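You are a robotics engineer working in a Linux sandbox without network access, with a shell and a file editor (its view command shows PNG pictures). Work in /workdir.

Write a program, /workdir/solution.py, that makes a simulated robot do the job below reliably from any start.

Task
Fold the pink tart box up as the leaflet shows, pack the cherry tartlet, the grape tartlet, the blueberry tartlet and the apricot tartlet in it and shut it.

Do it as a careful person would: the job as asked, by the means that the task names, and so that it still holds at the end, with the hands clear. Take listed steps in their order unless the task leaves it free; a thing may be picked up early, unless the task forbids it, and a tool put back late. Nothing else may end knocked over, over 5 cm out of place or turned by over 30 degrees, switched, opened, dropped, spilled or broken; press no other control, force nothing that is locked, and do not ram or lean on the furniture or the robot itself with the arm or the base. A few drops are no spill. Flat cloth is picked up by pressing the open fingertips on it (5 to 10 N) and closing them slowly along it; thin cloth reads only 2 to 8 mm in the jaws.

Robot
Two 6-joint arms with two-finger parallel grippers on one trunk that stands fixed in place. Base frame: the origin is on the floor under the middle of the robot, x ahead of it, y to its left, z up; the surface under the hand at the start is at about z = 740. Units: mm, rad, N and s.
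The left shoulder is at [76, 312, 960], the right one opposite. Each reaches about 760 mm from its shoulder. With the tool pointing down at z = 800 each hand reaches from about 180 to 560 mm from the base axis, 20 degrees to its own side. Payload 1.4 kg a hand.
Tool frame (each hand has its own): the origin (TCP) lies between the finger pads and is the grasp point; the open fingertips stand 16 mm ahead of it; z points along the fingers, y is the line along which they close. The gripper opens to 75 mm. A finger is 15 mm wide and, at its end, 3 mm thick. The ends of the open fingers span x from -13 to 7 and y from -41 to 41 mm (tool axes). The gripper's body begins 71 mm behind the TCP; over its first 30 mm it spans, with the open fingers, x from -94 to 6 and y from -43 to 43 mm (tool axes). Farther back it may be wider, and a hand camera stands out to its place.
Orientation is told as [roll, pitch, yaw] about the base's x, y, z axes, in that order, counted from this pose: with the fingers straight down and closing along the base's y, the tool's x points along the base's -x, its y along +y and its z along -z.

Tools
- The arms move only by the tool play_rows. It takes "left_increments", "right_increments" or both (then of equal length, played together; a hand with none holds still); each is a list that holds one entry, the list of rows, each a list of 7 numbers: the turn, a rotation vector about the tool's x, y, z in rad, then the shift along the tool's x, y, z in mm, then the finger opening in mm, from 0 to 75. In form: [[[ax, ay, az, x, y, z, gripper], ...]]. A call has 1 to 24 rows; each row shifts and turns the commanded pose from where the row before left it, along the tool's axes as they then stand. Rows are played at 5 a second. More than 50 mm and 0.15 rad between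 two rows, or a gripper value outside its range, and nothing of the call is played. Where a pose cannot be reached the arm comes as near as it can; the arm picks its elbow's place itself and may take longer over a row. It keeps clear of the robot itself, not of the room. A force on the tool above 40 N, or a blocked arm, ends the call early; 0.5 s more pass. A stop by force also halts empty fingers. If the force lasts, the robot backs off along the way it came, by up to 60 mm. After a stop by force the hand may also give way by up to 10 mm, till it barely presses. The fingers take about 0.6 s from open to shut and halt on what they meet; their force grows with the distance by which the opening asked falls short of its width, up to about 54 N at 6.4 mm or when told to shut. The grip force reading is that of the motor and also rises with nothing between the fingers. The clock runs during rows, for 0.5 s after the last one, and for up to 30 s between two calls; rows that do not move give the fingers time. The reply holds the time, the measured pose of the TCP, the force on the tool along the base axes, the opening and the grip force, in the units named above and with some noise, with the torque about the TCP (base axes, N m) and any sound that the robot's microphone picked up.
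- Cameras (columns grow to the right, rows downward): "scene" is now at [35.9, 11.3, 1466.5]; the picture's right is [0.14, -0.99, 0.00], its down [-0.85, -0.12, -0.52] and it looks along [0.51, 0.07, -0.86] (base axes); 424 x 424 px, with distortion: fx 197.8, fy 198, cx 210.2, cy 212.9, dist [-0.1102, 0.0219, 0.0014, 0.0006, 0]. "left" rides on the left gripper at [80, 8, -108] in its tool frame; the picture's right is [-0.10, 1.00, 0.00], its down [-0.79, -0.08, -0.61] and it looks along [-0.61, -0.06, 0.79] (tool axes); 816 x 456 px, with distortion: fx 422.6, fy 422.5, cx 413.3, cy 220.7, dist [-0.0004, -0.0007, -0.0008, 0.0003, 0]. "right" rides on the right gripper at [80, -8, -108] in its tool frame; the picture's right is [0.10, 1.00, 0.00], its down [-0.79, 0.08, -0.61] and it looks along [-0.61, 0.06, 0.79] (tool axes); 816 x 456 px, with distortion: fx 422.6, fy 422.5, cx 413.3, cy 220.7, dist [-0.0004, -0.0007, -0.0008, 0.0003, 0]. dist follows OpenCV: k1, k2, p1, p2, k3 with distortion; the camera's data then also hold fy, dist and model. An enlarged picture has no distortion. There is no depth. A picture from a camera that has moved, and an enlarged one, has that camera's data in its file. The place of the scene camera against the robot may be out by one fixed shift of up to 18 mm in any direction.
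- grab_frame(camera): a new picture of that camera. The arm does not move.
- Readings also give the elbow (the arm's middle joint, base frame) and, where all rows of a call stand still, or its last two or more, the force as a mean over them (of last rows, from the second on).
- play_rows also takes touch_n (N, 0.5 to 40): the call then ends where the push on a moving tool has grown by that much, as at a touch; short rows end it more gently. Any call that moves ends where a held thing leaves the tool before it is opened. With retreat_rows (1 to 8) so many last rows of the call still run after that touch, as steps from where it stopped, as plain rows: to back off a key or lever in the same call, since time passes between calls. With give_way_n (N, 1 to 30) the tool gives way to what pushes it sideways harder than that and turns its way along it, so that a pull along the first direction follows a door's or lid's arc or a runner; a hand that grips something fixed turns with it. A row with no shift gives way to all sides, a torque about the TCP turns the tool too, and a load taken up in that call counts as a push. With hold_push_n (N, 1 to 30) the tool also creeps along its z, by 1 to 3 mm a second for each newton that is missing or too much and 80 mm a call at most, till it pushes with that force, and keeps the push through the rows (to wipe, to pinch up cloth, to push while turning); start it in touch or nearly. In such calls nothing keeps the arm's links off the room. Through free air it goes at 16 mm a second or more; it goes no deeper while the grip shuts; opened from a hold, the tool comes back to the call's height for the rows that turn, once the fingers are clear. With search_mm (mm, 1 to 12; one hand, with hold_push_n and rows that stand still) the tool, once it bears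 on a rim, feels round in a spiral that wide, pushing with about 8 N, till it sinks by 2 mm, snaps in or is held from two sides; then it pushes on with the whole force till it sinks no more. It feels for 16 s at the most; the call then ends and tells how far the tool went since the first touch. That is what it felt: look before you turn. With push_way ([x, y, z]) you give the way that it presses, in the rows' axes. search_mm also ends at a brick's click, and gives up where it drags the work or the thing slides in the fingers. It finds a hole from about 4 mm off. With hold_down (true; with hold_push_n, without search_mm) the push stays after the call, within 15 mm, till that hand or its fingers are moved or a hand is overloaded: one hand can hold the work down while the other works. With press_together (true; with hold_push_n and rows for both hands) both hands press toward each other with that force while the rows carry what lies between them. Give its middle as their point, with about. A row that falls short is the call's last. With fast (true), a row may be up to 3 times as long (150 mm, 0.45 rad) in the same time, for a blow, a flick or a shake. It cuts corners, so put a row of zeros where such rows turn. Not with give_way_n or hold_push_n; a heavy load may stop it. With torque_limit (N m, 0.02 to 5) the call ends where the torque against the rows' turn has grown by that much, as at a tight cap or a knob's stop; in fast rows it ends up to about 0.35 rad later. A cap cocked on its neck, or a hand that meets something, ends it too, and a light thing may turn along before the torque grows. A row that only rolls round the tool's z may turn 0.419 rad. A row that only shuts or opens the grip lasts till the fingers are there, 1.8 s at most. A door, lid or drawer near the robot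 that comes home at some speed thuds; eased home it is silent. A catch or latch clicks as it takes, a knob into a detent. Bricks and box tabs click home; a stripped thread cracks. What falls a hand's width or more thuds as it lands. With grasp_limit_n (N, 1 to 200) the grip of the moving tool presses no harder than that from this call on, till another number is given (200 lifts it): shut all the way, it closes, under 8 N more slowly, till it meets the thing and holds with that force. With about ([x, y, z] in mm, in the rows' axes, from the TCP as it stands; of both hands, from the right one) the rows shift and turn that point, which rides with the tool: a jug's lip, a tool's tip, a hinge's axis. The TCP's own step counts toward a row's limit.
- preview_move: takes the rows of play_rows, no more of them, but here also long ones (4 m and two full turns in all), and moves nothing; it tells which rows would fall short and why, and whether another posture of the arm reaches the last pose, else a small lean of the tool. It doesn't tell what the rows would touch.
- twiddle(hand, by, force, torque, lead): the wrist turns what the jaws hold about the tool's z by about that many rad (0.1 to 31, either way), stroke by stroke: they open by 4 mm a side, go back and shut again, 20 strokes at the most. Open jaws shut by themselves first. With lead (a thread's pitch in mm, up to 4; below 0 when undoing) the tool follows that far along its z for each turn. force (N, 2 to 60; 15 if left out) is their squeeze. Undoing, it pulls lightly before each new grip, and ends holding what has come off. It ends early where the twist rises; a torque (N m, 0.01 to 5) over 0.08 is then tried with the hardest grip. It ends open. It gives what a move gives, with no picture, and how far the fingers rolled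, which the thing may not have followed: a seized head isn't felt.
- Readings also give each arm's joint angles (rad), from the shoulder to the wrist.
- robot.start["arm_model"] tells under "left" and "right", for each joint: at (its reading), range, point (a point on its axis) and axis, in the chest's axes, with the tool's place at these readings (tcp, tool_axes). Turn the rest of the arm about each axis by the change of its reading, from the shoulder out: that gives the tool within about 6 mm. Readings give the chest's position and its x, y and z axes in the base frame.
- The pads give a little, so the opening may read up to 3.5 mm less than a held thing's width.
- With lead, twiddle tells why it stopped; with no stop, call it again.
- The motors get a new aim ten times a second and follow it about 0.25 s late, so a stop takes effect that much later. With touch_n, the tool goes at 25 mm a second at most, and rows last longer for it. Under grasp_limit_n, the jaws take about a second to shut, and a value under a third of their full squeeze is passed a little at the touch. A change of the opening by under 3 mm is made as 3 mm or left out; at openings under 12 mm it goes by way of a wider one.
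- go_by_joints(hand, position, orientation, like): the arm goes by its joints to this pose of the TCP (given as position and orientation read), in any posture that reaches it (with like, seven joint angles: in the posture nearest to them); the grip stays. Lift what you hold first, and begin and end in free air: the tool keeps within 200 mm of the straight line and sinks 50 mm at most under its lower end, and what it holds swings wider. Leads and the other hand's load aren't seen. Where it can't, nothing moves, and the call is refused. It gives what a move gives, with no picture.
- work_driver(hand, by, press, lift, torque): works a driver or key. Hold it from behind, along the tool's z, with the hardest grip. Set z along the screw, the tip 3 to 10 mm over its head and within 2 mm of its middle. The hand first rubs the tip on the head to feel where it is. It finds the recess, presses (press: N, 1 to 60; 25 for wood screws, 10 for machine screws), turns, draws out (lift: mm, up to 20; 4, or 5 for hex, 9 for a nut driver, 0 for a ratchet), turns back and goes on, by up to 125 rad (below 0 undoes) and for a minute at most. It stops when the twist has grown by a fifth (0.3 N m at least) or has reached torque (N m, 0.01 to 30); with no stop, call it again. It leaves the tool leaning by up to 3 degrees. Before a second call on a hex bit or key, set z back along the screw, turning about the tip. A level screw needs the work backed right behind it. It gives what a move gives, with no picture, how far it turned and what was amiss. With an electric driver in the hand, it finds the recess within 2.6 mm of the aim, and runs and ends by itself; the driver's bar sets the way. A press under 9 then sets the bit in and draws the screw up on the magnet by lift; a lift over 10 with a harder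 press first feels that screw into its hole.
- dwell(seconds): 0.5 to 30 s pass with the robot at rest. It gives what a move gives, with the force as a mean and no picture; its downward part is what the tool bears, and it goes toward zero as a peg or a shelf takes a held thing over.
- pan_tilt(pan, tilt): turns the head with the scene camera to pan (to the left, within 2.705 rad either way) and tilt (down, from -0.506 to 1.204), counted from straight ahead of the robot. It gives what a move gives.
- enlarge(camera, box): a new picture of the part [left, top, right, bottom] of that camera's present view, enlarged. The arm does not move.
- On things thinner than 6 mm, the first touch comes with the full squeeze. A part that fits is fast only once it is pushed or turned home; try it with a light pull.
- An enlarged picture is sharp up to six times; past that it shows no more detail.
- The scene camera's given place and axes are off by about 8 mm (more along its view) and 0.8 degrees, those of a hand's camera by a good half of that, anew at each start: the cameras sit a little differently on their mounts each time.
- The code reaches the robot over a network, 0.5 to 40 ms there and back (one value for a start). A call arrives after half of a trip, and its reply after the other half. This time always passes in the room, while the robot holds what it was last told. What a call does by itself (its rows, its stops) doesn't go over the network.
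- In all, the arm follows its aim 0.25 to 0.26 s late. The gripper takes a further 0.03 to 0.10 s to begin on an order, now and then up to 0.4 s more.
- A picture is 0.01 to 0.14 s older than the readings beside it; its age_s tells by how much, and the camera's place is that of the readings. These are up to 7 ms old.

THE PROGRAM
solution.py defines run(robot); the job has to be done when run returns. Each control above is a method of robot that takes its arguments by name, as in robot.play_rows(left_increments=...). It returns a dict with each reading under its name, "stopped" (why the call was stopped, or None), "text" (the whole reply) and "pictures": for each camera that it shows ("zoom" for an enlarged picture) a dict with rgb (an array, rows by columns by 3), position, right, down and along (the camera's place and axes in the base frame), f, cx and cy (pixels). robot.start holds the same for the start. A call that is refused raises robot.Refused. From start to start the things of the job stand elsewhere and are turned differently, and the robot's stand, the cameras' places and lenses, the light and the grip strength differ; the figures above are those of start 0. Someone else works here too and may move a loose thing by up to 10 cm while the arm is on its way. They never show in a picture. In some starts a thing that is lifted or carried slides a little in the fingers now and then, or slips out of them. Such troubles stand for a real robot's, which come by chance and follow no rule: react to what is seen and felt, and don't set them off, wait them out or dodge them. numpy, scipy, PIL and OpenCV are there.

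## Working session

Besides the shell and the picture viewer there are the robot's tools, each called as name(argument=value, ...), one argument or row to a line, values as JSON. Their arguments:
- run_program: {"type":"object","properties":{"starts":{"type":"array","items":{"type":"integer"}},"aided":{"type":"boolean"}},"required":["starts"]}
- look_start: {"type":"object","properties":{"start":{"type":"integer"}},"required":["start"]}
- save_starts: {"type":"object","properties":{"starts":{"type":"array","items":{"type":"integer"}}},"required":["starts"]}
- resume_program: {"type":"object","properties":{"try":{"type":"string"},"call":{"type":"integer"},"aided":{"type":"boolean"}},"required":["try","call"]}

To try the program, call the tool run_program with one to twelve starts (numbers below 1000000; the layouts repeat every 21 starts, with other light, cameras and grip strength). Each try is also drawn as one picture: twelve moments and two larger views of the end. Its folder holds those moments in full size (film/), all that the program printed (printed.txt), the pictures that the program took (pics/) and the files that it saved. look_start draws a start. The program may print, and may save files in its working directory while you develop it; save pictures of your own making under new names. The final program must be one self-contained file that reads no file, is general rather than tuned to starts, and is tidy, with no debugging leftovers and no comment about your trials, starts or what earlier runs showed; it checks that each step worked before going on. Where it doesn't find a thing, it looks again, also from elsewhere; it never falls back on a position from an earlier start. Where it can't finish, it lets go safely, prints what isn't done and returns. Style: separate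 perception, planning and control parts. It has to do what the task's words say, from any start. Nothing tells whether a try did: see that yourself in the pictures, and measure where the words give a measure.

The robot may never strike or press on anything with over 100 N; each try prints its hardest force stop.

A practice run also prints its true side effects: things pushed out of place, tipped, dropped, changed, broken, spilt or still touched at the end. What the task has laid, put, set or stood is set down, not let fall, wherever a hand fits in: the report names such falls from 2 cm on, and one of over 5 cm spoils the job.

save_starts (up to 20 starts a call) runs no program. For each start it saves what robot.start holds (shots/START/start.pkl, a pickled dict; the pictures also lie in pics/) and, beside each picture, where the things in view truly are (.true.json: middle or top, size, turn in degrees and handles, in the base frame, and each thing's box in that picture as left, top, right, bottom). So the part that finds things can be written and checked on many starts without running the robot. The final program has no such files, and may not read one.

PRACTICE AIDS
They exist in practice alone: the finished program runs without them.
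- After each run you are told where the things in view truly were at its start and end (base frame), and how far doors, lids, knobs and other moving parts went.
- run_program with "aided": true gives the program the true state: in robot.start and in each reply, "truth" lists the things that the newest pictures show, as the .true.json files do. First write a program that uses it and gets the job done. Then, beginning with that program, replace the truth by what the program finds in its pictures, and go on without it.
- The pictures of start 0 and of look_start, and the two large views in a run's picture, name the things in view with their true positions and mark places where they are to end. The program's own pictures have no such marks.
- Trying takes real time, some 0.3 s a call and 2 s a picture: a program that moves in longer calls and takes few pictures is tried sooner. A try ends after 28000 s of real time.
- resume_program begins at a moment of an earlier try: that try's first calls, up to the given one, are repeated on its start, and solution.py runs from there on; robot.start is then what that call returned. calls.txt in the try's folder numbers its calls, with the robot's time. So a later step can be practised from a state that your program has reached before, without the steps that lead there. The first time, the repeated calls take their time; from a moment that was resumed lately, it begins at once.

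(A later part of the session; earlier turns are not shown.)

```bash
cd /workdir && cat src/e_job.py
```

```text
# ======================================================================================
# The job
# ======================================================================================

PARKED = {hand: pose(turn([0, -0.1, 0]) @ POINTING_DOWN, (230, s * 430, 950)) for hand, s in (("left", 1), ("right", -1))}
VIEWS = {"right": [((-90, -60, 190), (0.2, 0.05, -1), (-1, 0, 0)), ((-60, -60, 100), (0.1, 0.1, -1), (-1, 0, 0)),
                   ((-40, 0, 70), (0.3, 0.2, -1), (-0.3, -1, 0)), ((-60, -20, 70), (0.1, 0.3, -1), (-0.5, 1, 0))],
         "left": [((-70, 120, 190), (0.3, -0.4, -1), (-1, 0.3, 0)), ((-40, 100, 100), (0.3, -0.3, -1), (-1, 0.3, 0)),
                  ((-40, 70, 70), (0.3, -0.5, -1), (0, 1, 0)), ((-60, 80, 70), (0.4, -0.3, -1), (-1, -0.4, 0))]}
SURVEYS = [at_tartlet(vec(*place), lean, heading) for place, lean, heading in (
    ((265, 240, 990), -0.05, 0), ((400, 150, 930), 0, -0.3), ((400, 320, 930), 0, 0), ((330, 40, 900), 0, -0.7))]


def settings(creases, low, high):
    """Candidate angles of creases that bend alike."""
    return [dict.fromkeys(creases, angle) for angle in np.arange(low, high, 0.035 / len(creases))]


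class Job:
    def __init__(self, robot):
        self.motion = Motion(robot)
        self.arms, self.tracker = self.motion.arms, self.motion.tracker
        self.eyes = Eyes(robot, self.arms, self.tracker)
        self.loose, self.packed = {}, {}

    def at(self, place, z, x, point=TIP):
        return pointing(self.tracker.box(), place, z, x, point)

    def angle(self, *creases):
        return sum(self.tracker.angles()[crease] for crease in creases)

    def park(self, hand):
        if np.linalg.norm(self.motion.aim(hand)[:3, 3] - PARKED[hand][:3, 3]) > 50:
            self.motion.travel(hand, PARKED[hand])

    def recover(self, hand):
        """After a move that was cut short: let go, rise, and make the commanded pose known again."""
        self.motion.get_clear(hand, min(WIDEST, self.arms[hand].opening + 20))

    # ---- getting ready ----

    def find_box(self):
        for hand in HANDS:
            self.motion.jump(hand, self.motion.posture(hand, PARKED[hand]))
        for point in ((400, -40), (400, -300), (400, 300)):
            self.eyes.turn_head(point)
            if self.eyes.see_blank():
                return
        raise Failed("the flat box was not found")

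    def calibrate(self, hand):
        """Learn an arm's errors from several views of the box."""
        for k, view in enumerate(VIEWS[hand]):
            self.motion.travel(hand, self.at(*view), WIDEST)
            self.eyes.look(hand) if k else self.eyes.check_mount(hand)

    def slide_box(self, goal, within=10):
        """Draw the box over the table by two fingertips pressed on its base."""
        motion = self.motion
        for attempt in range(6):
            way, yaw = vec(*goal, TABLE) - self.tracker.box()[:3, 3], self.tracker.get("box")[5]
            if max(np.linalg.norm(way), 180 * abs(yaw)) < within * (1 if attempt < 3 else 2):
                return self.park("right") if attempt else None
            self.park("left")
            flat = max(self.tracker.get("creases")) < 0.05
            first, above = (self.at((0, -62 if flat else -25, z), -EZ, -EX) for z in (3, 14))
            twist = np.clip(-yaw, -0.5, 0.5)
            last = pose(position=1.25 * way + 4 * unit(way)) @ turn_about(self.tracker.box()[:3, 3], EZ * twist) @ first
            motion.travel("right", above, WIDEST)
            motion.move("right", Step(first, speed=30), Step(first, push=-8 * EZ, rows=3),
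                        Step(first, push=4 * unit(way) - 9 * EZ), Step(last, push=5 * unit(way) - 9 * EZ, speed=70, rows=2))
            after = motion.tool("right")
            motion.move("right", Step(pose(position=EZ * 3) @ after, rows=2), Step(pose(position=EZ * 90) @ after))
            if flat:
                self.park("right")
                if not self.eyes.see_blank():
                    break
            else:
                self.tracker.box_may_move(3 + 0.15 * np.linalg.norm(way), 0.04 + 0.3 * abs(twist), (*way[:2], twist))
                motion.travel("right", self.at(*VIEWS["right"][0]))
                self.eyes.look("right")
        raise Failed("the box could not be drawn into reach")

    # ---- folding with one hand ----

    def pinch_side(self, crease, along):
        """Which way round the right hand stands at a crease, and how far it can tilt there."""
        def room(tool):
            q = self.motion.posture("right", tool)
            return -1 if q is None else self.arms["right"].chain.margin(q)

        pinches = [Pinch(self.tracker.panels(), crease, along, side) for side in (1, -1)]
        pinch = max(pinches, key=lambda pinch: min(room(pinch.tool(0, WIDEST, -22, 78)), room(pinch.tool(0.45, 55, -32, 3))))
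        steps = {tilt: pinch.step(tilt, 45, -32, press=21) for tilt in np.arange(0.4, 0.85, 0.02)}
        tilts = [tilt for tilt, step in steps.items() if room(step.tool) > 0.13
                 and (tilt < 0.47 or self.arms["right"].effort(self.motion.posture("right", step.tool), step.push) < 1.12)]
        if not tilts:
            raise Failed(f"the {crease} is out of reach")
        return pinch.side, tilts[-1]

    def prise(self, pinch, width, steepest):
        """Pinch a flat panel between its edge and a fingertip at its crease, and tilt it up."""
        motion, arm, press, top = self.motion, self.arms["right"], 19, min(steepest, 0.75)
        opening = min(WIDEST, width + 20)
        motion.move("right", pinch.step(-0.05, opening, -13, 14, speed=60), pinch.step(-0.06, opening, -13, 2, speed=20),
                    pinch.step(-0.06, opening, -13, press=press, moment=-0.3, rows=3))
        motion.move("right", pinch.step(-0.06, opening - 8, -9, press=press, moment=-0.3, grip=0, rows=7), grasp_limit_n=20)
        if arm.opening > width - 1:
            x = self.foot_at(pinch) + arm.opening - width
            motion.move("right", pinch.step(-0.06, width - 2, x, press=11, moment=-0.3, grip=width - 6, rows=3),
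                        pinch.step(-0.06, width - 2, x, press=press, moment=-0.3, grip=width - 6, rows=3), grasp_limit_n=25)
        opening, x = arm.opening, self.foot_at(pinch)
        motion.move("right", self.eased(pinch, top, opening, x, 5, press + 3, grip=opening - 12, rows=6), grasp_limit_n=20)
        self.leave(pinch, top, x, press)

    def eased(self, pinch, *place, **more):
        """A step whose push leans outwards as far as is needed for the wrist to bear it."""
        steps = [pinch.step(*place, **more, outwards=force) for force in np.arange(0, 3.1, 0.5)]
        q = self.motion.posture("right", steps[0].tool)
        return next((step for step in steps if q is None or self.arms["right"].effort(q, step.push) < 1), steps[-1])

    def foot_at(self, pinch):
        return apply(np.linalg.inv(pinch.frame) @ self.motion.tool("right"), pinch.foot(self.arms["right"].opening))[0]

    def tilt_up(self, pinch, width, rest, bend, steepest):
        """Take a low panel lightly by its edge and tilt it up, while the jaws follow it, but not beyond a bend."""
        motion, arm, press, foot = self.motion, self.arms["right"], 20, widest_foot(width, rest)
        motion.move("right", *self.descent(pinch, LEVEL, foot), pinch.step(LEVEL, WIDEST, -foot, press=press, rows=3))
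        motion.move("right", pinch.step(LEVEL, WIDEST - 5, -foot, press=press, grip=WIDEST - 22, rows=12), grasp_limit_n=4.5)
        x, tilt, planned = self.foot_at(pinch), LEVEL, arm.opening
        for tilt, gap in plan_tilt(width, rest, planned - width * np.cos(rest), steepest):
            opening, planned = arm.opening + gap - planned, gap
            least = width * np.cos(min(bend, 2.3) - tilt) - x * np.cos(tilt)
            motion.move("right", self.eased(pinch, tilt, max(opening, least), x, press=press + 3 * tilt, grip=max(opening - 12, least), rows=8))
        motion.call("dwell", seconds=2)
        self.leave(pinch, tilt, x, press)

    def fold_over(self, pinch, crease, width, rest, bend, steepest):
        """Take a panel that stands well off the table, and fold it as far towards a bend as the hand can."""
        motion, press, foot = self.motion, 18, widest_foot(width, rest)
        motion.move("right", *self.descent(pinch, LEVEL, foot), pinch.step(LEVEL, WIDEST, -foot, press=press, rows=3))
        rows = plan_fold(width, rest, foot, bend, steepest)
        motion.move("right", *(pinch.step(tilt, gap, -foot, press=press, grip=grip,
                                          moment=crease_moment(crease, angle, rest) * (1 + foot * np.cos(angle) / lever))
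                               for (tilt, gap, angle, lever), grip in zip(rows[1:], in_steps([row[1] for row in rows[1:]], WIDEST))),
                    grasp_limit_n=200)
        motion.call("dwell", seconds=4)
        back = [pinch.step(tilt, gap + 6, -foot, press=press) for tilt, gap, angle, _ in rows[-2::-2] if angle > 1.9]
        if back:
            motion.move("right", *back)
        self.leave(pinch, rows[-1][0] if not back else 0.5, -foot, press)

    def descent(self, pinch, tilt, foot):
        return [pinch.step(tilt, WIDEST, 5 - foot, 18, speed=70), pinch.step(tilt, WIDEST, 3 - foot, 9, speed=30),
                pinch.step(tilt, WIDEST, -foot, 3, speed=20)]

    def ascent(self, pinch, tilt, x):
        return [pinch.step(tilt, WIDEST, x, 6, rows=2), pinch.step(tilt, WIDEST, x + 3, 16), pinch.step(0, WIDEST, x + 3, 70, speed=120)]

    def leave(self, pinch, tilt, x, press):
        """Let a panel spring back while the foot still holds the card down, then rise."""
        opening = self.arms["right"].opening
        self.motion.move("right", pinch.step(tilt, opening + 6, x, press=press, grip=min(WIDEST, opening + 16), rows=2),
                         pinch.step(tilt / 2, WIDEST, x, press=press, rows=3), *self.ascent(pinch, tilt / 2, x), grasp_limit_n=200)

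    def crease(self, creases, along, width, wanted, enough):
        """Bend a panel in stages until it rests at about the wanted angle."""
        candidates, crease = (), creases[0]
        for _ in range(12):
            side, steepest = self.pinch_side(crease, along)
            self.motion.travel("right", Pinch(self.tracker.panels(), crease, along, side).tool(0, WIDEST, -22, 78), WIDEST)
            self.eyes.look("right", candidates)
            rest, pinch = self.angle(*creases), Pinch(self.tracker.panels(), crease, along, side)
            if rest > enough:
                return
            try:
                if rest < 0.1:
                    self.prise(pinch, width, steepest)
                elif rest < 0.75:
                    self.tilt_up(pinch, width, rest, bend_for(wanted - 0.12), steepest)
                else:
                    self.fold_over(pinch, crease, width, rest, bend_for(wanted - 0.12), steepest)
            except Failed as trouble:
                print(f"{crease}: {trouble}")
                self.recover("right")
            self.tracker.box_may_move(6, 0.04)
            candidates = settings(creases, rest / len(creases) - 0.2, 2.1 / len(creases))
        raise Failed(f"the {crease} does not stay up")

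    # ---- folding with both hands ----

    def placed(self, place, rotation, point=TIP):
        return self.tracker.box() @ pose(rotation, np.asarray(place, float) - rotation @ point)

    def hold(self, hand, place, rotation):
        """Press the card onto the table with shut fingers."""
        above, down = (self.placed((*place, z), rotation) for z in (16, 3))
        self.motion.travel(hand, above, 0)
        self.motion.move(hand, Step(down, speed=30), Step(down, push=-20 * EZ, rows=4))

    def let_go(self, hand):
        tool = self.motion.tool(hand)
        self.motion.move(hand, Step(pose(position=EZ * 3) @ tool, rows=3), Step(pose(position=EZ * 75) @ tool))

    def press_side(self, side, rotation):
        """Sweep a raised side wall over with the right hand's shut fingers and press its crease."""
        motion, outward = self.motion, np.sign(PANELS[side].middle[0]) * EX
        motion.travel("right", self.placed((HALF_WIDTH + 50) * outward + (0, -20, 75), rotation), 0)
        self.eyes.look("right")
        steps = plan_sweep(self.tracker.box(), self.tracker.angles(), [side], ((HALF_WIDTH + 37) * outward[0], -20), lambda _: rotation, 2.78)
        first = self.shifted(steps[0].tool, 10 * outward)
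        motion.move("right", Step(self.shifted(first, 40 * EZ)), Step(first, speed=70))
        reached = motion.follow("right", steps, 24, 4)
        motion.call("dwell", seconds=4)
        motion.retrace("right", steps[-9:len(reached)])
        tool = motion.aim("right")
        motion.move("right", Step(self.shifted(tool, 14 * outward)), Step(self.shifted(tool, 20 * outward + 50 * EZ)))
        self.eyes.look("right", settings([side], 1.0, 1.9))

    def side_pose(self, side, angle, along, height=14):
        return astride(self.tracker.box(), side, angle, along, height, -0.3, 1)

    def grip_side(self, side, angle, along):
        """Take a side wall between the right hand's jaws and hold it at an angle."""
        self.motion.travel("right", self.side_pose(side, angle, along, 75), 50)
        self.motion.move("right", Step(self.side_pose(side, angle, along), speed=70))
        self.motion.settle("right", self.side_pose(side, angle, along), 2)
        self.motion.squeeze("right", 0, 30, 7)
        self.tracker.expect(side, angle, 0.05)
        self.tracker.box_may_move(3, 0.03)

    def leave_side(self):
        tool = self.motion.aim("right")
        self.motion.move("right", Step(tool, rows=2))
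        self.motion.squeeze("right", 40)
        self.motion.move("right", Step(pose(position=EZ * 70) @ tool))

    def turn_ear(self, hand, ear, rotation):
        motion, candidates = self.motion, ()
        for _ in range(4):
            motion.travel(hand, plan_ear(self.tracker.box(), self.tracker.angles(), ear, rotation, 2.65)[0][0].tool, 0)
            self.eyes.look(hand, candidates)
            if self.angle(ear) > 1.2:
                return
            approach, push, leave = plan_ear(self.tracker.box(), self.tracker.angles(), ear, rotation, 2.65)
            motion.move(hand, *approach)
            motion.follow(hand, push, 10)
            motion.call("dwell", seconds=3)
            motion.move(hand, *leave)
            self.tracker.box_may_move(2, 0.02)
            candidates = settings([ear], self.angle(ear) - 0.2, 1.9)
        raise Failed(f"the {ear} does not stay in")

    def shifted(self, tool, way):
        """A pose moved by a way that is told in box axes."""
        return pose(position=self.tracker.box()[:3, :3] @ way) @ tool

    def look_at_start(self, hand, plan, above=70):
        """Look from above the start of a plan, and plan anew."""
        self.motion.travel(hand, self.shifted(plan()[0].tool, EZ * above), plan()[0].opening)
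        self.eyes.look(hand)
        return plan()

    def back_out(self, steps):
< truncated 68 characters >ront wall."""
        self.motion.retrace("left", steps)
        tool = self.motion.aim("left")
        self.motion.move("left", Step(self.shifted(tool, vec(0, 50, 3))), Step(self.shifted(tool, vec(0, 50, 80))))

    def raise_front(self):
        """The right hand lifts the box by a side wall, so that the left one gets under the inner wall's end."""
        motion = self.motion
        self.grip_side("near side", np.pi / 2, 0)
        steps = self.look_at_start("left", lambda: plan_raise(self.tracker.box(), self.tracker.angles(), 1.5))
        low = motion.aim("right")
        motion.move("left", steps[0])
        motion.move("right", Step(pose(position=EZ * 64) @ low, speed=60))
        motion.follow("left", steps[1:3], 10, 3)
        motion.move("right", Step(low, speed=60), Step(low, push=-12 * EZ, rows=3))
        motion.follow("left", steps[3:-1], 10)
        motion.follow("left", steps[-1:], 10, 3)
        motion.call("dwell", seconds=3)
        tool = motion.aim("left")
        motion.move("left", Step(self.shifted(tool, vec(0, 50, -10))), Step(self.shifted(tool, vec(20, 130, -10))))
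        self.leave_side()
        self.eyes.look("left", settings(["front"], 0, 1.2))

    def seat_tabs(self, hand):
        """Squeeze the doubled front wall flat and stroke it downwards, till the tabs click into their slots."""
        motion, arm = self.motion, self.arms[hand]

        def at_height(height):
            return pose(position=EZ * (TABLE + height - apply(motion.tool(hand), TIP)[2])) @ motion.tool(hand)

        for attempt in range(3):
            if attempt:
                motion.squeeze(hand, 16)
                motion.follow(hand, [Step(at_height(21), speed=30)], 6, 3)
            for force in (12, 22, 35, 50):
                motion.squeeze(hand, 0, force, 6)
                print('squeeze', force, arm.opening, arm.grip_force, self.R.tr(True))
                if arm.opening < 11:
                    break
            motion.squeeze(hand, 0, 5, 4)
            if arm.grip_force > 17:
                motion.squeeze(hand, 13)
                motion.squeeze(hand, 0, 12, 6)
            motion.move(hand, Step(motion.tool(hand), push=-10 * EZ, rows=2), *[Step(at_height(9), push=-22 * EZ, rows=3)] * 2)
            motion.move(hand, Step(motion.tool(hand), push=-6 * EZ, rows=2))
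            if motion.clicks:
                break
        motion.squeeze(hand, 30)

    def roll_front(self):
        motion = self.motion
        self.hold("right", (0, -35), leaning(-0.35))
        steps = self.look_at_start("left", lambda: plan_roll(self.tracker.box(), self.tracker.angles()))
        motion.move("left", Step(steps[0].tool, speed=60))
        reached = motion.follow("left", steps, 12, 7)
        if len(reached) == len(steps):
            self.seat_tabs("left")
            motion.move("left", Step(self.placed((0, 83, 12), leaning(0, 0.4)), rows=2), Step(self.placed((0, 83, 80), leaning(0, 0.4))))
            self.let_go("right")
        else:
            self.back_out(steps[len(reached) // 2:len(reached) + 1])
        self.eyes.look("left")

    def press_rim(self):
        """Press the rim down with both fingertips, so that the tabs go home."""
        motion = self.motion
        for attempt in range(3):
            if attempt:
                motion.travel("right", self.placed((0, 83, 75), leaning(0)), 45)
                motion.move("right", Step(self.placed((0, 83, 25), leaning(0)), speed=60))
                self.seat_tabs("right")
            motion.travel("right", self.at((0, 80, 106), -EZ, -EY, TIP * EZ), WIDEST)
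            self.eyes.look("right")
            above, down = (self.at((0, 80, z), -EZ, -EY, TIP * EZ) for z in (62, 52))
            motion.move("right", Step(above, speed=70))
            motion.settle("right", above)
            for force in (10, 20, 28):
                motion.move("right", Step(down, push=-force * EZ, rows=4))
                if motion.clicks and force > 10:
                    break
            self.let_go("right")
            if motion.clicks:
                return
        raise Failed("the front wall's tabs do not click home")

    def carry_lid(self):
        """Swing the lid and the back wall up by the far wing."""
        motion = self.motion
        steps = self.look_at_start("right", lambda: plan_carry(self.tracker.box(), self.tracker.angles(), 1.35, 0.2), 60)
        motion.move("right", Step(steps[0].tool, 30, speed=60))
        motion.settle("right", steps[0].tool)
        motion.squeeze("right", 0, 14, 6)
        for step in steps[1:]:
            try:
                motion.follow("right", [step], 12)
            except Failed as trouble:
                print(trouble)
        motion.call("dwell", seconds=3)
        motion.retrace("right", steps[8:])
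        motion.squeeze("right", 16)
        tool = motion.aim("right")
        motion.move("right", Step(tool @ pose(position=-60 * EZ)))
        self.eyes.look("right", settings(["back"], 0.2, 1.2))

    # ---- packing ----

    def see_tartlets(self, middle, span, with_box=False):
        """Look for tartlets with the left hand's camera.  Those in the box are noted in its axes."""
        found = self.eyes.see_tartlets(middle, span, with_box)
        for kind, rim in found.items():
            self.loose.pop(kind, None)
            self.packed.pop(kind, None)
            inside = apply(np.linalg.inv(self.tracker.box()), rim)
            if np.abs(inside[:2]).max() < HALF_WIDTH - 20:
                self.packed[kind] = inside
            else:
                self.loose[kind] = rim
        return found

    def search_for(self, kind):
        for view in (*SURVEYS, viewing(apply(self.tracker.box(), (0, 0, 70)), 0.5, -0.9)):
            self.motion.travel("left", view, WIDEST, 110)
            if kind in self.see_tartlets(vec(420, 100), 400):
                return
        raise Failed(f"the {kind} tartlet was not found")

    def ways_to(self, rim, lean, opening, kind):
        """For each heading at which the left hand can lean so over a tartlet: the room that it has there."""
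        chain, poses = self.arms["left"].chain, self.tracker.panels()
        rims = {**self.loose, **{other: apply(poses["base"], place) for other, place in self.packed.items()}}
        others = [place for other, place in rims.items() if other != kind]
        straight, ways = np.arctan2(*(rim - chain.points[0])[1::-1]), {}
        for offset in np.arange(-1.2, 1.21, 0.15):
            postures = [self.motion.posture("left", at_tartlet(rim, lean, straight + offset, above)) for above in (0, CARRIED)]
            if all(q is not None and chain.margin(q) > 0.12 and q[2] > 0.45 for q in postures):
                room = room_around(at_tartlet(rim, lean, straight + offset), opening, poses, others)
                ways[straight + offset] = min(room, 10) - abs(offset)
        return ways

    def choose_grasp(self, kind, goal):
        """The hand's lean, and its headings when it takes a tartlet and when it sets it down."""
        choices = []
        for lean in np.arange(0, 0.66, 0.08):
            ways = self.ways_to(self.loose[kind], lean, 70, kind), self.ways_to(goal, lean, RELEASED, kind)
            if all(ways):
                choices.append((min(max(way.values()) for way in ways) - 4 * lean, lean, *(max(way, key=way.get) for way in ways)))
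        if not choices:
            raise Failed(f"the {kind} tartlet is out of reach")
        print('  grasp', kind, np.round(max(choices), 2))
        return max(choices)[1:]

    def take_tartlet(self, kind, lean, heading):
        """Returns whether the tartlet was where it had been seen, and is now held."""
        motion, arm, expected = self.motion, self.arms["left"], self.loose.pop(kind)
        motion.travel("left", viewing(expected, lean, heading), WIDEST)
        for above, span, within in ((24, 140, 25), (0, 60, 8)):
            if kind not in self.see_tartlets(expected, span) or np.linalg.norm(self.loose[kind][:2] - expected[:2]) > within:
                return False
            expected = self.loose[kind]
            motion.move("left", Step(at_tartlet(expected, lean, heading, above), 72, speed=50))
            motion.settle("left", at_tartlet(expected, lean, heading, above), 1.5, 2)
        motion.squeeze("left", RELEASED)
        for above in (0, 2.5, 5):
            if above:
                motion.move("left", Step(at_tartlet(expected, lean, heading, above), rows=2))
            for _ in range(5):
                before = arm.opening
                motion.squeeze("left", 0, GENTLE, 7)
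                if before - arm.opening < 0.7:
                    break
            print('  held', arm.opening, arm.grip_force, self.R.tart(kind))
            if arm.opening < 47.5:
                break
        del self.loose[kind]
        return 36 < arm.opening < 50

    def set_down_tartlet(self, kind, place, lean, heading):
        motion = self.motion

        def over_place(above):
            return at_tartlet(apply(self.tracker.box(), (*place, CARD + TART_HEIGHT)), lean, heading, above)

        lifted, hover = pose(position=EZ * 34) @ motion.aim("left"), over_place(CARRIED)
        way = np.linalg.norm((hover - lifted)[:2, 3])
        motion.move("left", Step(lifted, speed=50), Step(pose(position=-EZ * 10) @ blend(lifted, hover, max(1 - 170 / way, 0)), speed=110),
                    Step(pose(position=EZ * 4) @ blend(hover, pose(lifted[:3, :3], (*lifted[:2, 3], hover[2, 3])), min(130 / way, 1))), Step(hover, speed=80))
        if self.arms["left"].opening < 36:
            raise Failed("it slipped out of the fingers")
        self.eyes.look("left")
        print('  over', self.R.tart(kind))
        motion.move("left", Step(over_place(24), speed=50))
        motion.settle("left", over_place(24), 1.5, 3)
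        motion.move("left", Step(over_place(1), speed=30))
        motion.settle("left", over_place(-1), 2, 2)
        print('  down', self.R.tart(kind))
        motion.squeeze("left", RELEASED, GENTLE, 4)
        rim = apply(self.tracker.box(), (*place, CARD + TART_HEIGHT))
        motion.move("left", Step(over_place(25), speed=40), Step(over_place(55), speed=70),
                    Step(viewing(rim + 10 * EZ, lean, heading), WIDEST), grasp_limit_n=200)
        self.see_tartlets(self.tracker.box()[:3, 3], 110, with_box=True)
        print('  set', self.R.tart(kind))

    def pack(self, kind, place):
        for _ in range(6):
            if kind not in self.loose and kind not in self.packed:
                self.search_for(kind)
            if kind in self.packed:
                return
            lean, taking, setting = self.choose_grasp(kind, apply(self.tracker.box(), (*place, CARD + TART_HEIGHT)))
            try:
                if self.take_tartlet(kind, lean, taking):
                    self.set_down_tartlet(kind, place, lean, setting)
                else:
                    self.motion.squeeze("left", 72)
            except Failed as trouble:
                print(f"{kind} tartlet: {trouble}")
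                self.loose.pop(kind, None)
                self.recover("left")
        raise Failed(f"the {kind} tartlet is not in the box")

    # ---- shutting ----

    def clamp_box(self):
        """Take the near side wall between the left hand's jaws and press the box onto the table by it."""
        motion = self.motion

        def tool():
            return astride(self.tracker.box(), "near side", np.pi / 2, 40, 33, 0.9, 1)

        motion.travel("left", self.shifted(tool(), vec(0, 25, 45)), 26)
        self.eyes.look("left")
        motion.move("left", Step(tool(), speed=60))
        motion.settle("left", tool(), 2)
        motion.squeeze("left", 0, 25, 6)
        motion.move("left", Step(tool(), push=-7 * EZ, rows=3))

    def unclamp_box(self):
        motion, tool = self.motion, self.motion.tool("left")
        motion.move("left", Step(tool, rows=3))
        motion.squeeze("left", 20)
        motion.move("left", Step(self.shifted(tool, vec(0, 25, 28))), Step(self.shifted(tool, vec(0, 110, 40))),
                    Step(self.placed((0, 170, 110), leaning(0.95))))

    def lower_lid(self):
        motion = self.motion
        self.clamp_box()
        steps = plan_lower(self.tracker.box(), self.tracker.angles())
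        motion.travel("right", self.shifted(steps[0].tool, vec(0, -35, 0)), 0, 190)
        reached = motion.follow("right", steps[:14], 10)
        self.unclamp_box()
        if len(reached + motion.follow("right", steps[len(reached):], 10)) < len(steps):
            raise Failed("the lid does not come down")
        self.tracker.expect("back", 1.53, 0.04)
        self.tracker.expect("lid", 1.22, 0.04)
        self.tracker.box_may_move(6, 0.04, (0, 3, 0))
        self.eyes.look("left")

    def lid_rise(self, lever):
        """How steeply the lid slopes up under the right hand's fingers."""
        level = on_lid(self.tracker.box(), self.tracker.angles(), 0, lever).tool
        return np.arcsin(np.clip((apply(self.motion.tool("right"), TIP) - apply(level, TIP))[2] / lever, -1, 1))

    def tuck_flap(self):
        motion, rise, lever = self.motion, 0.43, 100
        for deeper in (0, 3, -2, 6):
            motion.follow("right", [on_lid(self.tracker.box(), self.tracker.angles(), rise, lever)], 6, 2.5)
            self.tracker.expect("lid", np.pi / 2 - self.lid_rise(lever), 0.04)
            first = plan_tuck(self.tracker.box(), self.tracker.angles(), rise, lever, deeper)[0][0][0]
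            motion.move("left", Step(self.shifted(first.tool, vec(0, 30, 0)), 60))
            self.eyes.look("left")
            bending, lowering = plan_tuck(self.tracker.box(), self.tracker.angles(), rise, lever, deeper)
            motion.follow_both(bending, 8, 3.5)
            for left, right in lowering:
                motion.play({"left": motion.track_of("left", [left]), "right": motion.track_of("right", [right])}, trimmed=["left"])
                slope = self.lid_rise(lever)
                if slope < 0.225:
                    break
            print('slope', slope)
            motion.move("right", on_lid(self.tracker.box(), self.tracker.angles(), slope, lever, 3))
            motion.move("left", Step(self.shifted(left.tool, vec(0, 60, 10)), rows=4))
            self.tracker.box_may_move(3, 0.02)
            if slope < 0.235:
                return
        raise Failed("the lid's flap does not go in")

    def press_lid(self):
        motion = self.motion
        steps = [on_lid(self.tracker.box(), self.tracker.angles(), rise, 100, 4) for rise in (0.12, 0.05, -0.02, -0.06)]
        motion.follow("right", steps, 8, 2.5)
        motion.call("dwell", seconds=5)
        motion.move("right", Step(self.shifted(steps[-1].tool, 3 * EZ), rows=3), Step(self.shifted(steps[-1].tool, vec(0, -90, 110))))
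        motion.call("dwell", seconds=5)
        self.tracker.expect("lid", np.pi / 2, 0.04)
        self.tracker.expect("flap", np.pi / 2, 0.04)
        self.eyes.look("left")
```

```bash
cd /workdir && cat src/a_geometry.py src/c_planning.py
```

```text
"""Fold the pink tart box, pack the four tartlets in it and shut it.

Units are mm, rad, N and s.  Box axes: x across the box (away from the robot), y towards its
front wall, z up from the table.  Panels are described as they lie in the flat blank.
"""
import contextlib
import re

import cv2
import numpy as np
from scipy.ndimage import map_coordinates
from scipy.spatial.transform import Rotation

# ======================================================================================
# Geometry
# ======================================================================================

TABLE = 740.0
EX, EY, EZ = np.eye(3)
HANDS = ("left", "right")
POINTING_DOWN = np.diag([-1.0, 1.0, -1.0])


class Failed(Exception):
    """A step could not be done."""


def vec(*values):
    return np.array(values, float)


def unit(v):
    v = np.asarray(v, float)
    return v / np.maximum(np.linalg.norm(v, axis=-1, keepdims=True), 1e-12)


def cross(a, b):
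    return a[..., [1, 2, 0]] * b[..., [2, 0, 1]] - a[..., [2, 0, 1]] * b[..., [1, 2, 0]]


def turn(v):
    """Rotation matrix of a rotation vector."""
    return cv2.Rodrigues(np.asarray(v, float))[0]


def turn_of(matrix):
    """Rotation vector of a rotation matrix."""
    return Rotation.from_matrix(matrix).as_rotvec()


def pose(rotation=np.eye(3), position=(0, 0, 0)):
    matrix = np.eye(4)
    matrix[:3, :3], matrix[:3, 3] = rotation, position
    return matrix


def turn_about(point, v):
    rotation = turn(v)
    return pose(rotation, point - rotation @ point)


def apply(matrix, points):
    return np.asarray(points, float) @ matrix[:3, :3].T + matrix[:3, 3]


def axes(z, x):
    """Rotation with the given z axis and its x axis as near to x as can be."""
    z = unit(z)
    x = unit(np.asarray(x, float) - z * np.dot(x, z))
    return np.stack([x, cross(z, x), z], 1)


def blend(a, b, share):
    """The pose that lies that share of the way from a to b."""
    rotation = a[:3, :3] @ turn(share * turn_of(a[:3, :3].T @ b[:3, :3]))
    return pose(rotation, a[:3, 3] + share * (b[:3, 3] - a[:3, 3]))


def hinge_twist(point, axis):
    """Motion (shift of the origin, turn) made by a unit turn about an axis through a point."""
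    return np.concatenate([cross(point, axis), axis], -1)


def rigid_twists(point, frame=np.eye(3)):
    """Six twists: shifts along the frame's axes, then turns about them through the point."""
    return np.vstack([np.hstack([frame.T, np.zeros((3, 3))]), hinge_twist(point[None], frame.T)])


# ======================================================================================
# The box
# ======================================================================================

CARD = 3.0
HALF_WIDTH, HALF_LENGTH, HEIGHT = 81.5, 86.5, 49.0


class Panel:
    """One stiff piece of the blank.  Its outline starts and ends on the crease it hangs from."""

    def __init__(self, name, parent, pivot, axis, outline, creases=()):
        self.name, self.parent = name, parent
        self.pivot, self.axis = vec(*pivot, CARD / 2), vec(*axis, 0)
        self.outline = np.array(outline, float)
        self.cuts = [(a, b) for i, (a, b) in enumerate(zip(self.outline, self.outline[1:])) if i not in creases]
        hull = cv2.convexHull(self.outline.astype(np.float32))[:, 0].astype(float)
        self.middle = hull.mean(0)
        normals = unit(np.roll(hull, -1, 0) - hull)[:, ::-1] * [1, -1]
        self.normals = normals * np.sign(((hull - self.middle) * normals).sum(1))[:, None]
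        self.limits = (hull * self.normals).sum(1)

    def outside(self, points):
        """How far points of the blank's plane lie outside the panel (below 0 within it)."""
        return (points[..., :2] @ self.normals.T - self.limits).max(-1)


def make_panels():
    def mirrored(half):
        return half + [(-x, y) for x, y in half[::-1]]

    panels = [
        Panel("base", None, (0, 0), (0, 0), mirrored([(81.5, -86.5), (81.5, 86.5)]), range(3)),
        Panel("front", "base", (0, 86.5), (1, 0), mirrored([(81.5, 86.5), (82.9, 92), (82.9, 136.8)]), [0, 2, 4]),
        Panel("rim", "front", (0, 135.5), (1, 0), mirrored([(78.3, 135.5), (78.3, 142.5)]), range(3)),
        Panel("inner", "rim", (0, 142.5), (1, 0),
              mirrored([(78.3, 142.5), (75.8, 189.8), (62, 189.8), (60.5, 192.7), (29, 192.7), (27.5, 189.8)])),
        Panel("back", "base", (0, -86.5), (-1, 0), mirrored([(81.7, -86.5), (81.7, -135.5)]), [1]),
        Panel("lid", "back", (0, -135.5), (-1, 0), mirrored([(77.7, -135.5), (77.7, -298.5)]), range(3)),
        Panel("flap", "lid", (0, -298.5), (-1, 0), mirrored([(72, -298.5), (61, -340)]))]
    for side, s in (("far", 1), ("near", -1)):
        def placed(points):
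            return [(s * x, y) for x, y in points]

        panels += [
            Panel(f"{side} side", "base", (s * 81.5, 0), (0, -s),
                  placed([(81.5, 84), (130.3, 84), (130.3, -84), (81.5, -84)]), [0, 2]),
            Panel(f"{side} front ear", f"{side} side", (0, 83.5), (1, 0),
                  placed([(84.6, 83.5), (84.6, 143.6), (118, 143.6), (128.4, 123.6), (128.4, 83.5)])),
            Panel(f"{side} back ear", f"{side} side", (0, -83.5), (-1, 0),
                  placed([(85, -83.5), (85, -139.4), (119, -139.4), (128.7, -119.5), (128.7, -83.5)])),
            Panel(f"{side} wing", "lid", (s * 77, 0), (0, -s),
                  placed([(77.7, -142), (85, -144), (93, -150.5), (101, -159), (109, -171), (118.3, -186.5),
                          (118.3, -276.3), (77.7, -291.5)]))]
    return {panel.name: panel for panel in panels}


PANELS = make_panels()
HINGES = [name for name in PANELS if name != "base"]
SLOTS = [np.array([(s * 26.3, 78), (s * 63.2, 78), (s * 63.2, 82.7), (s * 26.3, 82.7), (s * 26.3, 78)]) for s in (1, -1)]


TARTLETS = ("cherry", "grape", "blueberry", "apricot")
TART_RADIUS, TART_HEIGHT, TART_TAPER, BOARD = 26.3, 19.0, 0.35, 12.0


def lineage(name):
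    """The hinges that move a panel."""
    return [] if name == "base" else lineage(PANELS[name].parent) + [name]


def fold(base, angles):
    """For each panel the pose that takes it from the flat blank to where it is."""
    poses = {"base": base}
    for name in HINGES:
        panel = PANELS[name]
        poses[name] = poses[panel.parent] @ turn_about(panel.pivot, panel.axis * angles.get(name, 0.0))
    return poses


# ======================================================================================
# The arms
# ======================================================================================

TIP = vec(3, 0, 15)


class Chain:
    """Kinematics of one arm.  Poses are those of the TCP."""

    USED = [0, 1, 3, 4, 5, 6]

    def __init__(self, start, hand):
        model = start["arm_model"][hand]
        chest = vec(*start["chest position"])
        self.zero = vec(*model["at"])[self.USED]
        self.low, self.high = np.array(model["range"])[self.USED].T
        self.points = np.array(model["point"])[self.USED] + chest
        self.axes = unit(np.array(model["axis"])[self.USED])
        self.tool = pose(axes(model["tool_axes"][2], model["tool_axes"][0]), model["tcp"] + chest)

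    def links(self, q):
        """The tool's pose, and a point and the direction of each joint's axis."""
        moved, points, directions = np.eye(4), np.empty((6, 3)), np.empty((6, 3))
        for j in range(6):
            points[j], directions[j] = apply(moved, self.points[j]), moved[:3, :3] @ self.axes[j]
            moved = moved @ turn_about(self.points[j], self.axes[j] * (q[j] - self.zero[j]))
        return moved @ self.tool, points, directions

    def forward(self, q):
        return self.links(q)[0]

    def solve(self, goal, q):
        """Joint angles near q for a pose, and what is left of the miss (about mm)."""
        q = np.array(q, float)
        for _ in range(40):
            tool, points, directions = self.links(q)
            miss = np.r_[(goal[:3, 3] - tool[:3, 3]) / 200, turn_of(goal[:3, :3] @ tool[:3, :3].T)]
            if np.abs(miss).max() < 5e-5:
                break
            jacobian = np.vstack([cross(directions, tool[:3, 3] - points).T / 200, directions.T])
            step = np.linalg.solve(jacobian.T @ jacobian + 1e-4 * np.eye(6), jacobian.T @ miss)
            q = q + step * min(1.0, 0.4 / np.abs(step).max())
        return q, 200 * np.linalg.norm(miss)

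    def guess(self, goal):
        """A posture from which solve finds the usual, elbow-up solution."""
        dx, dy = goal[:2, 3] - self.points[0, :2]
        return vec(np.arctan2(dy, dx) * self.axes[0, 2], 0.8, 1.3, 0.6, 1.57, 0.0)

    def margin(self, q):
        """How far the nearest joint is from its end."""
        return min((q - self.low).min(), (self.high - q).min())

    def torques(self, q, force, point=TIP, moment=(0, 0, 0)):
        """Joint torques (N m) that make a point of the tool push with a force, and twist with a moment."""
        tool, points, directions = self.links(q)
        return cross(directions, apply(tool, point) - points) @ force / 1000 + directions @ moment


# ======================================================================================
# Planning
# ======================================================================================

CREASE_STRENGTH = 1.2e-3
WIDEST = 75.0
LEVEL, SLIDING = -0.03, 0.92


class Step:
    """A waypoint: the tool's true pose, the opening, the force to push with, and the speed (mm/s) to get there."""

    def __init__(self, tool, opening=None, push=(0, 0, 0), speed=100.0, rows=1, point=TIP, twist=(0, 0, 0)):
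        self.tool, self.opening, self.speed, self.rows, self.point = tool, opening, speed, rows, point
        self.push = np.r_[push, twist + cross(tool[:3, :3] @ (point - TIP), vec(*push)) / 1000]


def pointing(frame, place, z, x, point=TIP):
    """The pose that has a point of the tool at a place, with the tool's axes as given, all in a frame."""
    rotation = axes(z, x)
    return frame @ pose(rotation, np.asarray(place, float) - rotation @ point)


def rest_after(bend):
    """The angle to which a crease springs back from a bend."""
    return 0.6 * max(bend - 0.3, 0.0)


def bend_for(rest):
    return min(rest / 0.6 + 0.3, np.pi)


def crease_moment(crease, bend, rest):
    """N m that hold a crease at a bend."""
    length = np.linalg.norm(PANELS[crease].outline[0] - PANELS[crease].outline[-1])
    return CREASE_STRENGTH * length * np.clip((bend - rest) / (bend_for(rest) - rest), 0, 1)


def in_steps(openings, first):
    """Openings changed only by steps that the gripper makes."""
    made = []
    for opening in openings:
        if abs(opening - first) > 1.5:
            first += np.sign(opening - first) * max(abs(opening - first), 3.1)
        first = float(np.clip(first, 0, WIDEST))
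        made.append(first)
    return made


def widest_foot(width, rest):
    """How far inside a crease one fingertip can stand while the other clears the panel's edge."""
    return min(WIDEST - 4.5 - width * np.cos(rest) - CARD / 2 * np.sin(rest), width + 7)


def plan_tilt(width, rest, foot, steepest):
    """Rows of (tilt, opening) of a hand that lifts a low panel whose edge sticks to the pad."""
    tilts = np.linspace(LEVEL, min(steepest, 0.64), 5)[1:]
    slants = np.arcsin(np.minimum((width * np.sin(rest) + foot * np.sin(tilts) - 2 * tilts) / width, 1))
    return [(tilt, foot * np.cos(tilt) + width * np.cos(slant)) for tilt, slant in zip(tilts, slants) if slant < 1.15]


def plan_fold(width, rest, foot, bend, steepest):
    """Rows of (tilt, opening, angle of the panel, lever) that fold a raised panel towards the foot, up to a bend.

    At first the panel's edge sticks to the pad and the hand tilts with it.  Once it stands steeply enough to the pad,
    it slides up it until the two lie flush; from there on the fingertip presses its face.
    """
    hinge, tilt, rows = vec(foot, -CARD / 2), LEVEL, []
    height, freed = width * np.sin(rest) - 0.5, None
    for angle in np.arange(rest, bend, 0.01):
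        along, normal = vec(np.cos(angle), np.sin(angle)), vec(np.sin(angle), -np.cos(angle))
        edge = point = hinge + width * along + CARD / 2 * normal
        if freed is None and angle - tilt > (SLIDING + 0.1 if tilt < steepest else SLIDING):
            freed = angle, tilt
            peak = max(tilt, np.arcsin(min(0.6 * width / foot, 0.58)))
        if freed is None:
            if tilt >= steepest:
                break
            tilt, lever = np.arctan2(edge[1], edge[0]) - np.arcsin((height - 2 * (angle - rest)) / np.linalg.norm(edge)), width
        elif angle < np.pi / 2 + peak:
            tilt, lever = np.interp(angle, [freed[0], np.pi / 2 + peak], [freed[1], peak]), width
        else:
            lever = foot * np.sin(peak)
            point = hinge + lever * along + CARD / 2 * normal
            tilt = np.arctan2(point[1], point[0])
            if (edge - CARD * normal) @ unit(point) < 1:
                break
        rows.append((tilt, point @ [np.cos(tilt), np.sin(tilt)], angle, lever))
    chosen = rows[:1]
    for row in rows:
        if chosen[-1][1] - row[1] > 3.1 and row[2] - chosen[-1][2] > 0.1 or row[2] - chosen[-1][2] > 0.3 or row is rows[-1]:
            chosen.append(row)
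    return chosen


class Pinch:
    """Poses of a hand astride a crease: x runs outwards from the crease, z up from the table.

    The foot is the fingertip that stands inside the crease; a tilt raises the other one.
    """

    def __init__(self, poses, crease, along, side):
        panel = PANELS[crease]
        origin = panel.pivot * [1, 1, 0] + np.abs(panel.axis) * along
        self.frame, self.side = poses[panel.parent] @ pose(axes(EZ, cross(EZ, panel.axis)), origin), side

    def foot(self, opening):
        return TIP - self.side * EY * opening / 2

    def tool(self, tilt, opening, x, z):
        return pointing(self.frame, (x, 0, z), (np.sin(tilt), 0, -np.cos(tilt)), self.side * EY, self.foot(opening))

    def step(self, tilt, opening, x, z=3.5, press=0.0, moment=0.0, grip=None, speed=300.0, rows=1, outwards=0.0):
        """grip is the opening asked for, where that is not the one expected."""
        return Step(self.tool(tilt, opening, x, z), opening if grip is None else grip, outwards * self.frame[:3, 0] - press * EZ, speed, rows,
                    self.foot(opening), -moment * self.frame[:3, 1])


def leaning(forwards, sideways=0.0, roll=0.0):
    """The hand's turn in box axes when it leans towards the front wall and towards the robot."""
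    return turn(-EX * forwards) @ turn(-EY * sideways) @ turn(EZ * roll) @ POINTING_DOWN


def finger_points(opening, sides=(1, -1)):
    """Points along the edges of the fingers."""
    z = np.arange(-62, 15.1, 1.0)
    back = np.interp(z, (-62, -35, 0, 12.3, 15), (-60, -42.2, -19.3, -8.7, -7))
    thick = np.interp(z, (-62, -10, 15), (27, 6.4, 2.2))
    return np.vstack([np.c_[x + 0 * z, side * (opening / 2 + y + 0 * z), z]
                      for side in sides for x in (6.5, back) for y in (0, thick)])


def hand_points():
    """Points along the edges of the shut fingers and of the gripper's body."""
    return np.vstack([finger_points(0), [(x, y, z) for x in (-94, 6) for y in (-43, 43) for z in range(-130, -70)]])


def touching(poses, name, spot, rotation, points, tip=TIP, gap=0.0):
    """The tool's pose with its tip over a spot of a panel's outer face, and the fingers that far from the face."""
    tool = pose(rotation, apply(poses[name], (*spot, 0)) - rotation @ tip)
    local = apply(np.linalg.inv(poses[name]) @ tool, points)
    depth = local[PANELS[name].outside(local) < 0, 2].max()
    return pose(position=-poses[name][:3, 2] * (depth + gap)) @ tool


def astride(box, side, angle, along, height, lean, way):
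    """The pose of a hand whose jaws stand either side of a side wall that is at an angle.

    The hand leans towards the front wall; way tells whether its camera is on that side (1) or not (-1).
    """
    outward = np.sign(PANELS[side].middle[0]) * EX
    return pointing(fold(box, {side: angle})[side], (HALF_WIDTH + height) * outward + (0, along, CARD / 2),
                    -np.cos(lean) * outward - np.sin(lean) * EY, way * EY)


def plan_ear(box, angles, ear, rotation, bend):
    """Steps that bring the shut fingers down outside an ear, that push it round, and that let it spring back.

    rotation gives the hand's turn in box axes for an angle of the ear.
    """
    panel, rest, radius = PANELS[ear], angles[ear], 42.0
    spot = np.sign(panel.middle) * (HALF_WIDTH + 24, 83.5 + radius)

    def step(angle, gap=0.0, pushing=False):
        poses = fold(box, {**angles, ear: angle})
        tool = touching(poses, ear, spot, box[:3, :3] @ rotation(angle), finger_points(0), gap=gap)
        force = crease_moment(ear, angle, rest) * 1000 / radius if pushing else 0.0
        return Step(tool, 0, force * poses[ear][:3, 2], speed=70)

    first, back = step(rest, 9), max(rest, rest_after(bend))
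    last = step(back, 5)
    return ([Step(pose(position=EZ * 50) @ first.tool, 0), first],
            [step(angle, pushing=True) for angle in np.linspace(rest, bend, 11)],
            [*(step(angle) for angle in np.linspace(bend, back, 5)[1:-1]), last, Step(pose(position=EZ * 50) @ last.tool)])


def plan_sweep(box, angles, creases, spot, rotation, bend, first=None):
    """Steps in which the shut fingers push a panel round its creases from its rest to a bend.

    rotation gives the hand's turn in box axes for each bend.
    """
    name, rest, steps = creases[-1], sum(angles[crease] for crease in creases), []
    lever = np.linalg.norm(cross(vec(*spot, CARD / 2) - PANELS[name].pivot, PANELS[name].axis))
    for angle in np.linspace(rest, bend, int(abs(bend - rest) * lever / 9) + 2):
        poses = fold(box, {**angles, **dict.fromkeys(creases, angle / len(creases))})
        tool = touching(poses, name, spot, box[:3, :3] @ rotation(angle), finger_points(0))
        tool[2, 3] += max(TABLE + 3.5 - apply(tool, TIP)[2], 0)
        force = crease_moment(name, angle / len(creases), rest / len(creases)) * 1000 / (lever + 7 * (len(creases) - 1))
        steps.append(Step(tool, 0, force * poses[name][:3, 2], speed=70))
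    return steps


def plan_raise(box, angles, bend):
    """Steps in which the shut fingers come in under the inner wall's end and lift the front wall by it; the card curls a little."""
    rest, steps = angles["front"], []
    for share in np.linspace(0, 1, 12):
        wall, curl = max(rest, 0.27) + share * (bend - max(rest, 0.27)), min(0.08 + 0.5 * share, 0.2)
        poses = fold(box, {"front": wall, "rim": angles["rim"] + curl, "inner": angles["inner"] + curl})
        tool = touching(poses, "inner", (-45, 175 + 4 * share), box[:3, :3] @ leaning(0.82), finger_points(0))
        steps.append(Step(tool, 0, crease_moment("front", wall, rest) * 1000 / 95 * poses["front"][:3, 2], 70))
    entry = pose(position=box[:3, 1] * 14) @ steps[0].tool
    return [Step(entry @ pose(position=-40 * EZ), 0, speed=60), Step(entry, 0, speed=50), *steps]


def plan_roll(box, angles):
    """Steps that push the front wall up and roll the inner wall over, with the other finger behind the front wall."""
    front, doubled = angles["front"], angles["rim"] + angles["inner"]

    def step(wall, bend, tilt, lever):
        rim = min(max(0.55 * bend, bend - 0.5), 1.71)
        poses = fold(np.eye(4), {"front": wall, "rim": rim, "inner": bend - rim})
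        rotation = leaning(tilt, 0.4 * np.clip(bend - 1.2, 0, 1))
        tip = apply(touching(poses, "inner", (0, 142.5 + lever), rotation, finger_points(0, [-1])), TIP)
        inward = crease_moment("inner", bend / 2, doubled / 2) * 1000 / (lever + 4) * poses["inner"][:3, 2]
        outside = (apply(poses["front"], np.linspace((0, HALF_LENGTH, 0), (0, 137, 0))) - tip) @ rotation
        opening = min(outside[outside[:, 2] < 0, 1].max(initial=30 * (wall < 1.5)) + np.interp(bend, (1.5, 2), (5, 2)), 60)
        lacking = crease_moment("front", wall, front) * 1000 - cross(tip - PANELS["front"].pivot, inward)[0]
        finger = TIP - EY * opening / 2
        return Step(box @ pose(rotation, tip - rotation @ finger), opening,
                    box[:3, :3] @ (inward + poses["front"][:3, 2] * max(lacking, 0) / 45), 70, 1, finger)

    stages = np.array([(0, 0, 62, 32), (66, 42, 62, 32), (80, 50, 58, 32), (88, 66, 47, 32), (89, 88, 31, 33),
                       (88, 110, 16, 36), (88, 130, 5, 40), (89, 154, 0, 41)], float)
    stages[:, :3] = np.maximum(np.radians(stages[:, :3]), (front, doubled, 0))
    steps = [step(*stage) for stage in np.array([np.interp(np.arange(0, 7.1, 0.5), range(8), column) for column in stages.T]).T]
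    for planned, opening in zip(steps, in_steps([planned.opening for planned in steps], steps[0].opening)):
        planned.opening = opening
    return [Step(steps[0].tool @ pose(position=-25 * EZ), steps[0].opening), *steps]


def plan_carry(box, angles, back, lid):
    """Steps of a hand that holds the far wing by its corner, which turns in the jaws, and swings the lid up."""
    steps = []
    for share in np.linspace(0, 1, 15):
        state = {**angles, "back": angles["back"] + share * (back - angles["back"]), "lid": angles["lid"] + share * (lid - angles["lid"])}
        wing = fold(box, state)["far wing"]
        lean = np.interp(state["back"] + state["lid"], (0.3, 1.6), (0, 0.45))
        rotation = box[:3, :3] @ leaning(lean, 0, np.pi / 2)
        steps.append(Step(pose(rotation, apply(wing, (77 + 28, -255, CARD / 2)) - rotation @ (TIP - 9 * EZ)), speed=70))
    return steps


def plan_lower(box, angles):
    """Steps in which the shut fingers push the lid near its end: first the back wall goes home, then the lid comes down.

    They slide towards its crease all the while, so that their friction presses the box onto the table.
    """
    stages = np.array([(0, 0, 150, 0.6), (1.25, 0.1, 146, 0.7), (1.58, 0.3, 132, 0.7), (1.58, 0.75, 118, 0.6), (1.56, 1.2, 104, 0.5)])
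    stages[:, :2] = np.maximum(stages[:, :2], (angles["back"], angles["lid"]))
    steps = []
    for back, lid, lever, lean in np.array([np.interp(np.arange(0, 4.1, 0.2), range(5), column) for column in stages.T]).T:
        poses = fold(box, {**angles, "back": back, "lid": lid})
        steps.append(Step(touching(poses, "lid", (0, -135.5 - lever), box[:3, :3] @ leaning(-lean, 0.3), hand_points()),
                          0, poses["lid"][:3, 2], 70))
    return steps


def on_lid(box, angles, rise, lever, force=1.5):
    """The step that has the right hand's shut fingers on the lid, which slopes up at an angle."""
    poses = fold(box, {**angles, "back": np.pi / 2, "lid": np.pi / 2 - rise})
    return Step(touching(poses, "lid", (0, -135.5 - lever), box[:3, :3] @ leaning(-0.45, 0.3), finger_points(0)),
                0, force * poses["lid"][:3, 2], 50)


def plan_tuck(box, angles, rise, lever, deeper):
    """Pairs of steps: first the backs of the left fingers bend the flap in, then they guide it while the right ones take the lid down."""
    rotation, heel = box[:3, :3] @ leaning(0.72, 0, -np.pi / 2), vec(-19.3, 0, 0)

    def left(y, z, force):
        return Step(pose(rotation, apply(box, (0, y, z)) - rotation @ heel), 60, -force * box[:3, 1], 50, point=heel)

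    bending = []
    for flap in np.linspace(min(angles["flap"], 1.5) - 0.15, np.pi / 2 + rise - 0.17 + deeper / 41, 6):
        edge = apply(fold(np.eye(4), {"back": np.pi / 2, "lid": np.pi / 2 - rise, "flap": flap})["flap"], (0, -340, 0))
        bending.append((left(edge[1], max(edge[2] + 4, 82), 4 * max(flap - angles["flap"], 0)), on_lid(box, angles, rise, lever, 2.5)))
    return bending, [(left(y - deeper, 82, 3), on_lid(box, angles, lower, lever, force))
                     for y, lower, force in ((71, 0.35, 6), (72.5, 0.28, 9), (74, 0.21, 10), (76, 0.16, 11))]


PLACES = ((29, 29), (-35, 28), (-30, -35), (35, -37))
PAD = vec(-3, 0, 2)
RELEASED, CARRIED, GENTLE = 58.0, 65.0, 3.5


def at_tartlet(rim, lean, heading, above=0.0):
    """The pose with a tartlet's rim between the pads, or that far above; the hand leans back from a heading."""
    rotation = turn(EZ * heading) @ turn(-EY * lean) @ POINTING_DOWN
    return pose(rotation, rim + EZ * above - rotation @ PAD)


def viewing(rim, lean, heading):
    """The pose above a tartlet from which the hand's camera has it in full view."""
    return at_tartlet(rim - 60 * lean * turn(EZ * heading)[:, 0], lean, heading, 55)


def room_around(tool, opening, poses, rims):
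    """How far the fingers and the hand's camera stay from the box's walls and from the tartlets."""
    camera = [(x, y, z) for x in (60, 102) for y in (-15, 8, 31) for z in (-95, -125)]
    points = apply(tool, np.vstack([finger_points(opening)[::2], camera]))

    def distance(a, b):
        return np.where((a > 0) & (b > 0), np.hypot(a, b), np.maximum(a, b)).min()

    walls = []
    for name in HINGES:
        local = apply(np.linalg.inv(poses[name]), points)
        walls.append(distance(PANELS[name].outside(local), np.abs(local[:, 2] - CARD / 2) - CARD / 2) + 2)
    return min(walls + [distance(np.linalg.norm(points[:, :2] - rim[:2], axis=1) - TART_RADIUS, points[:, 2] - rim[2]) for rim in rims])
```

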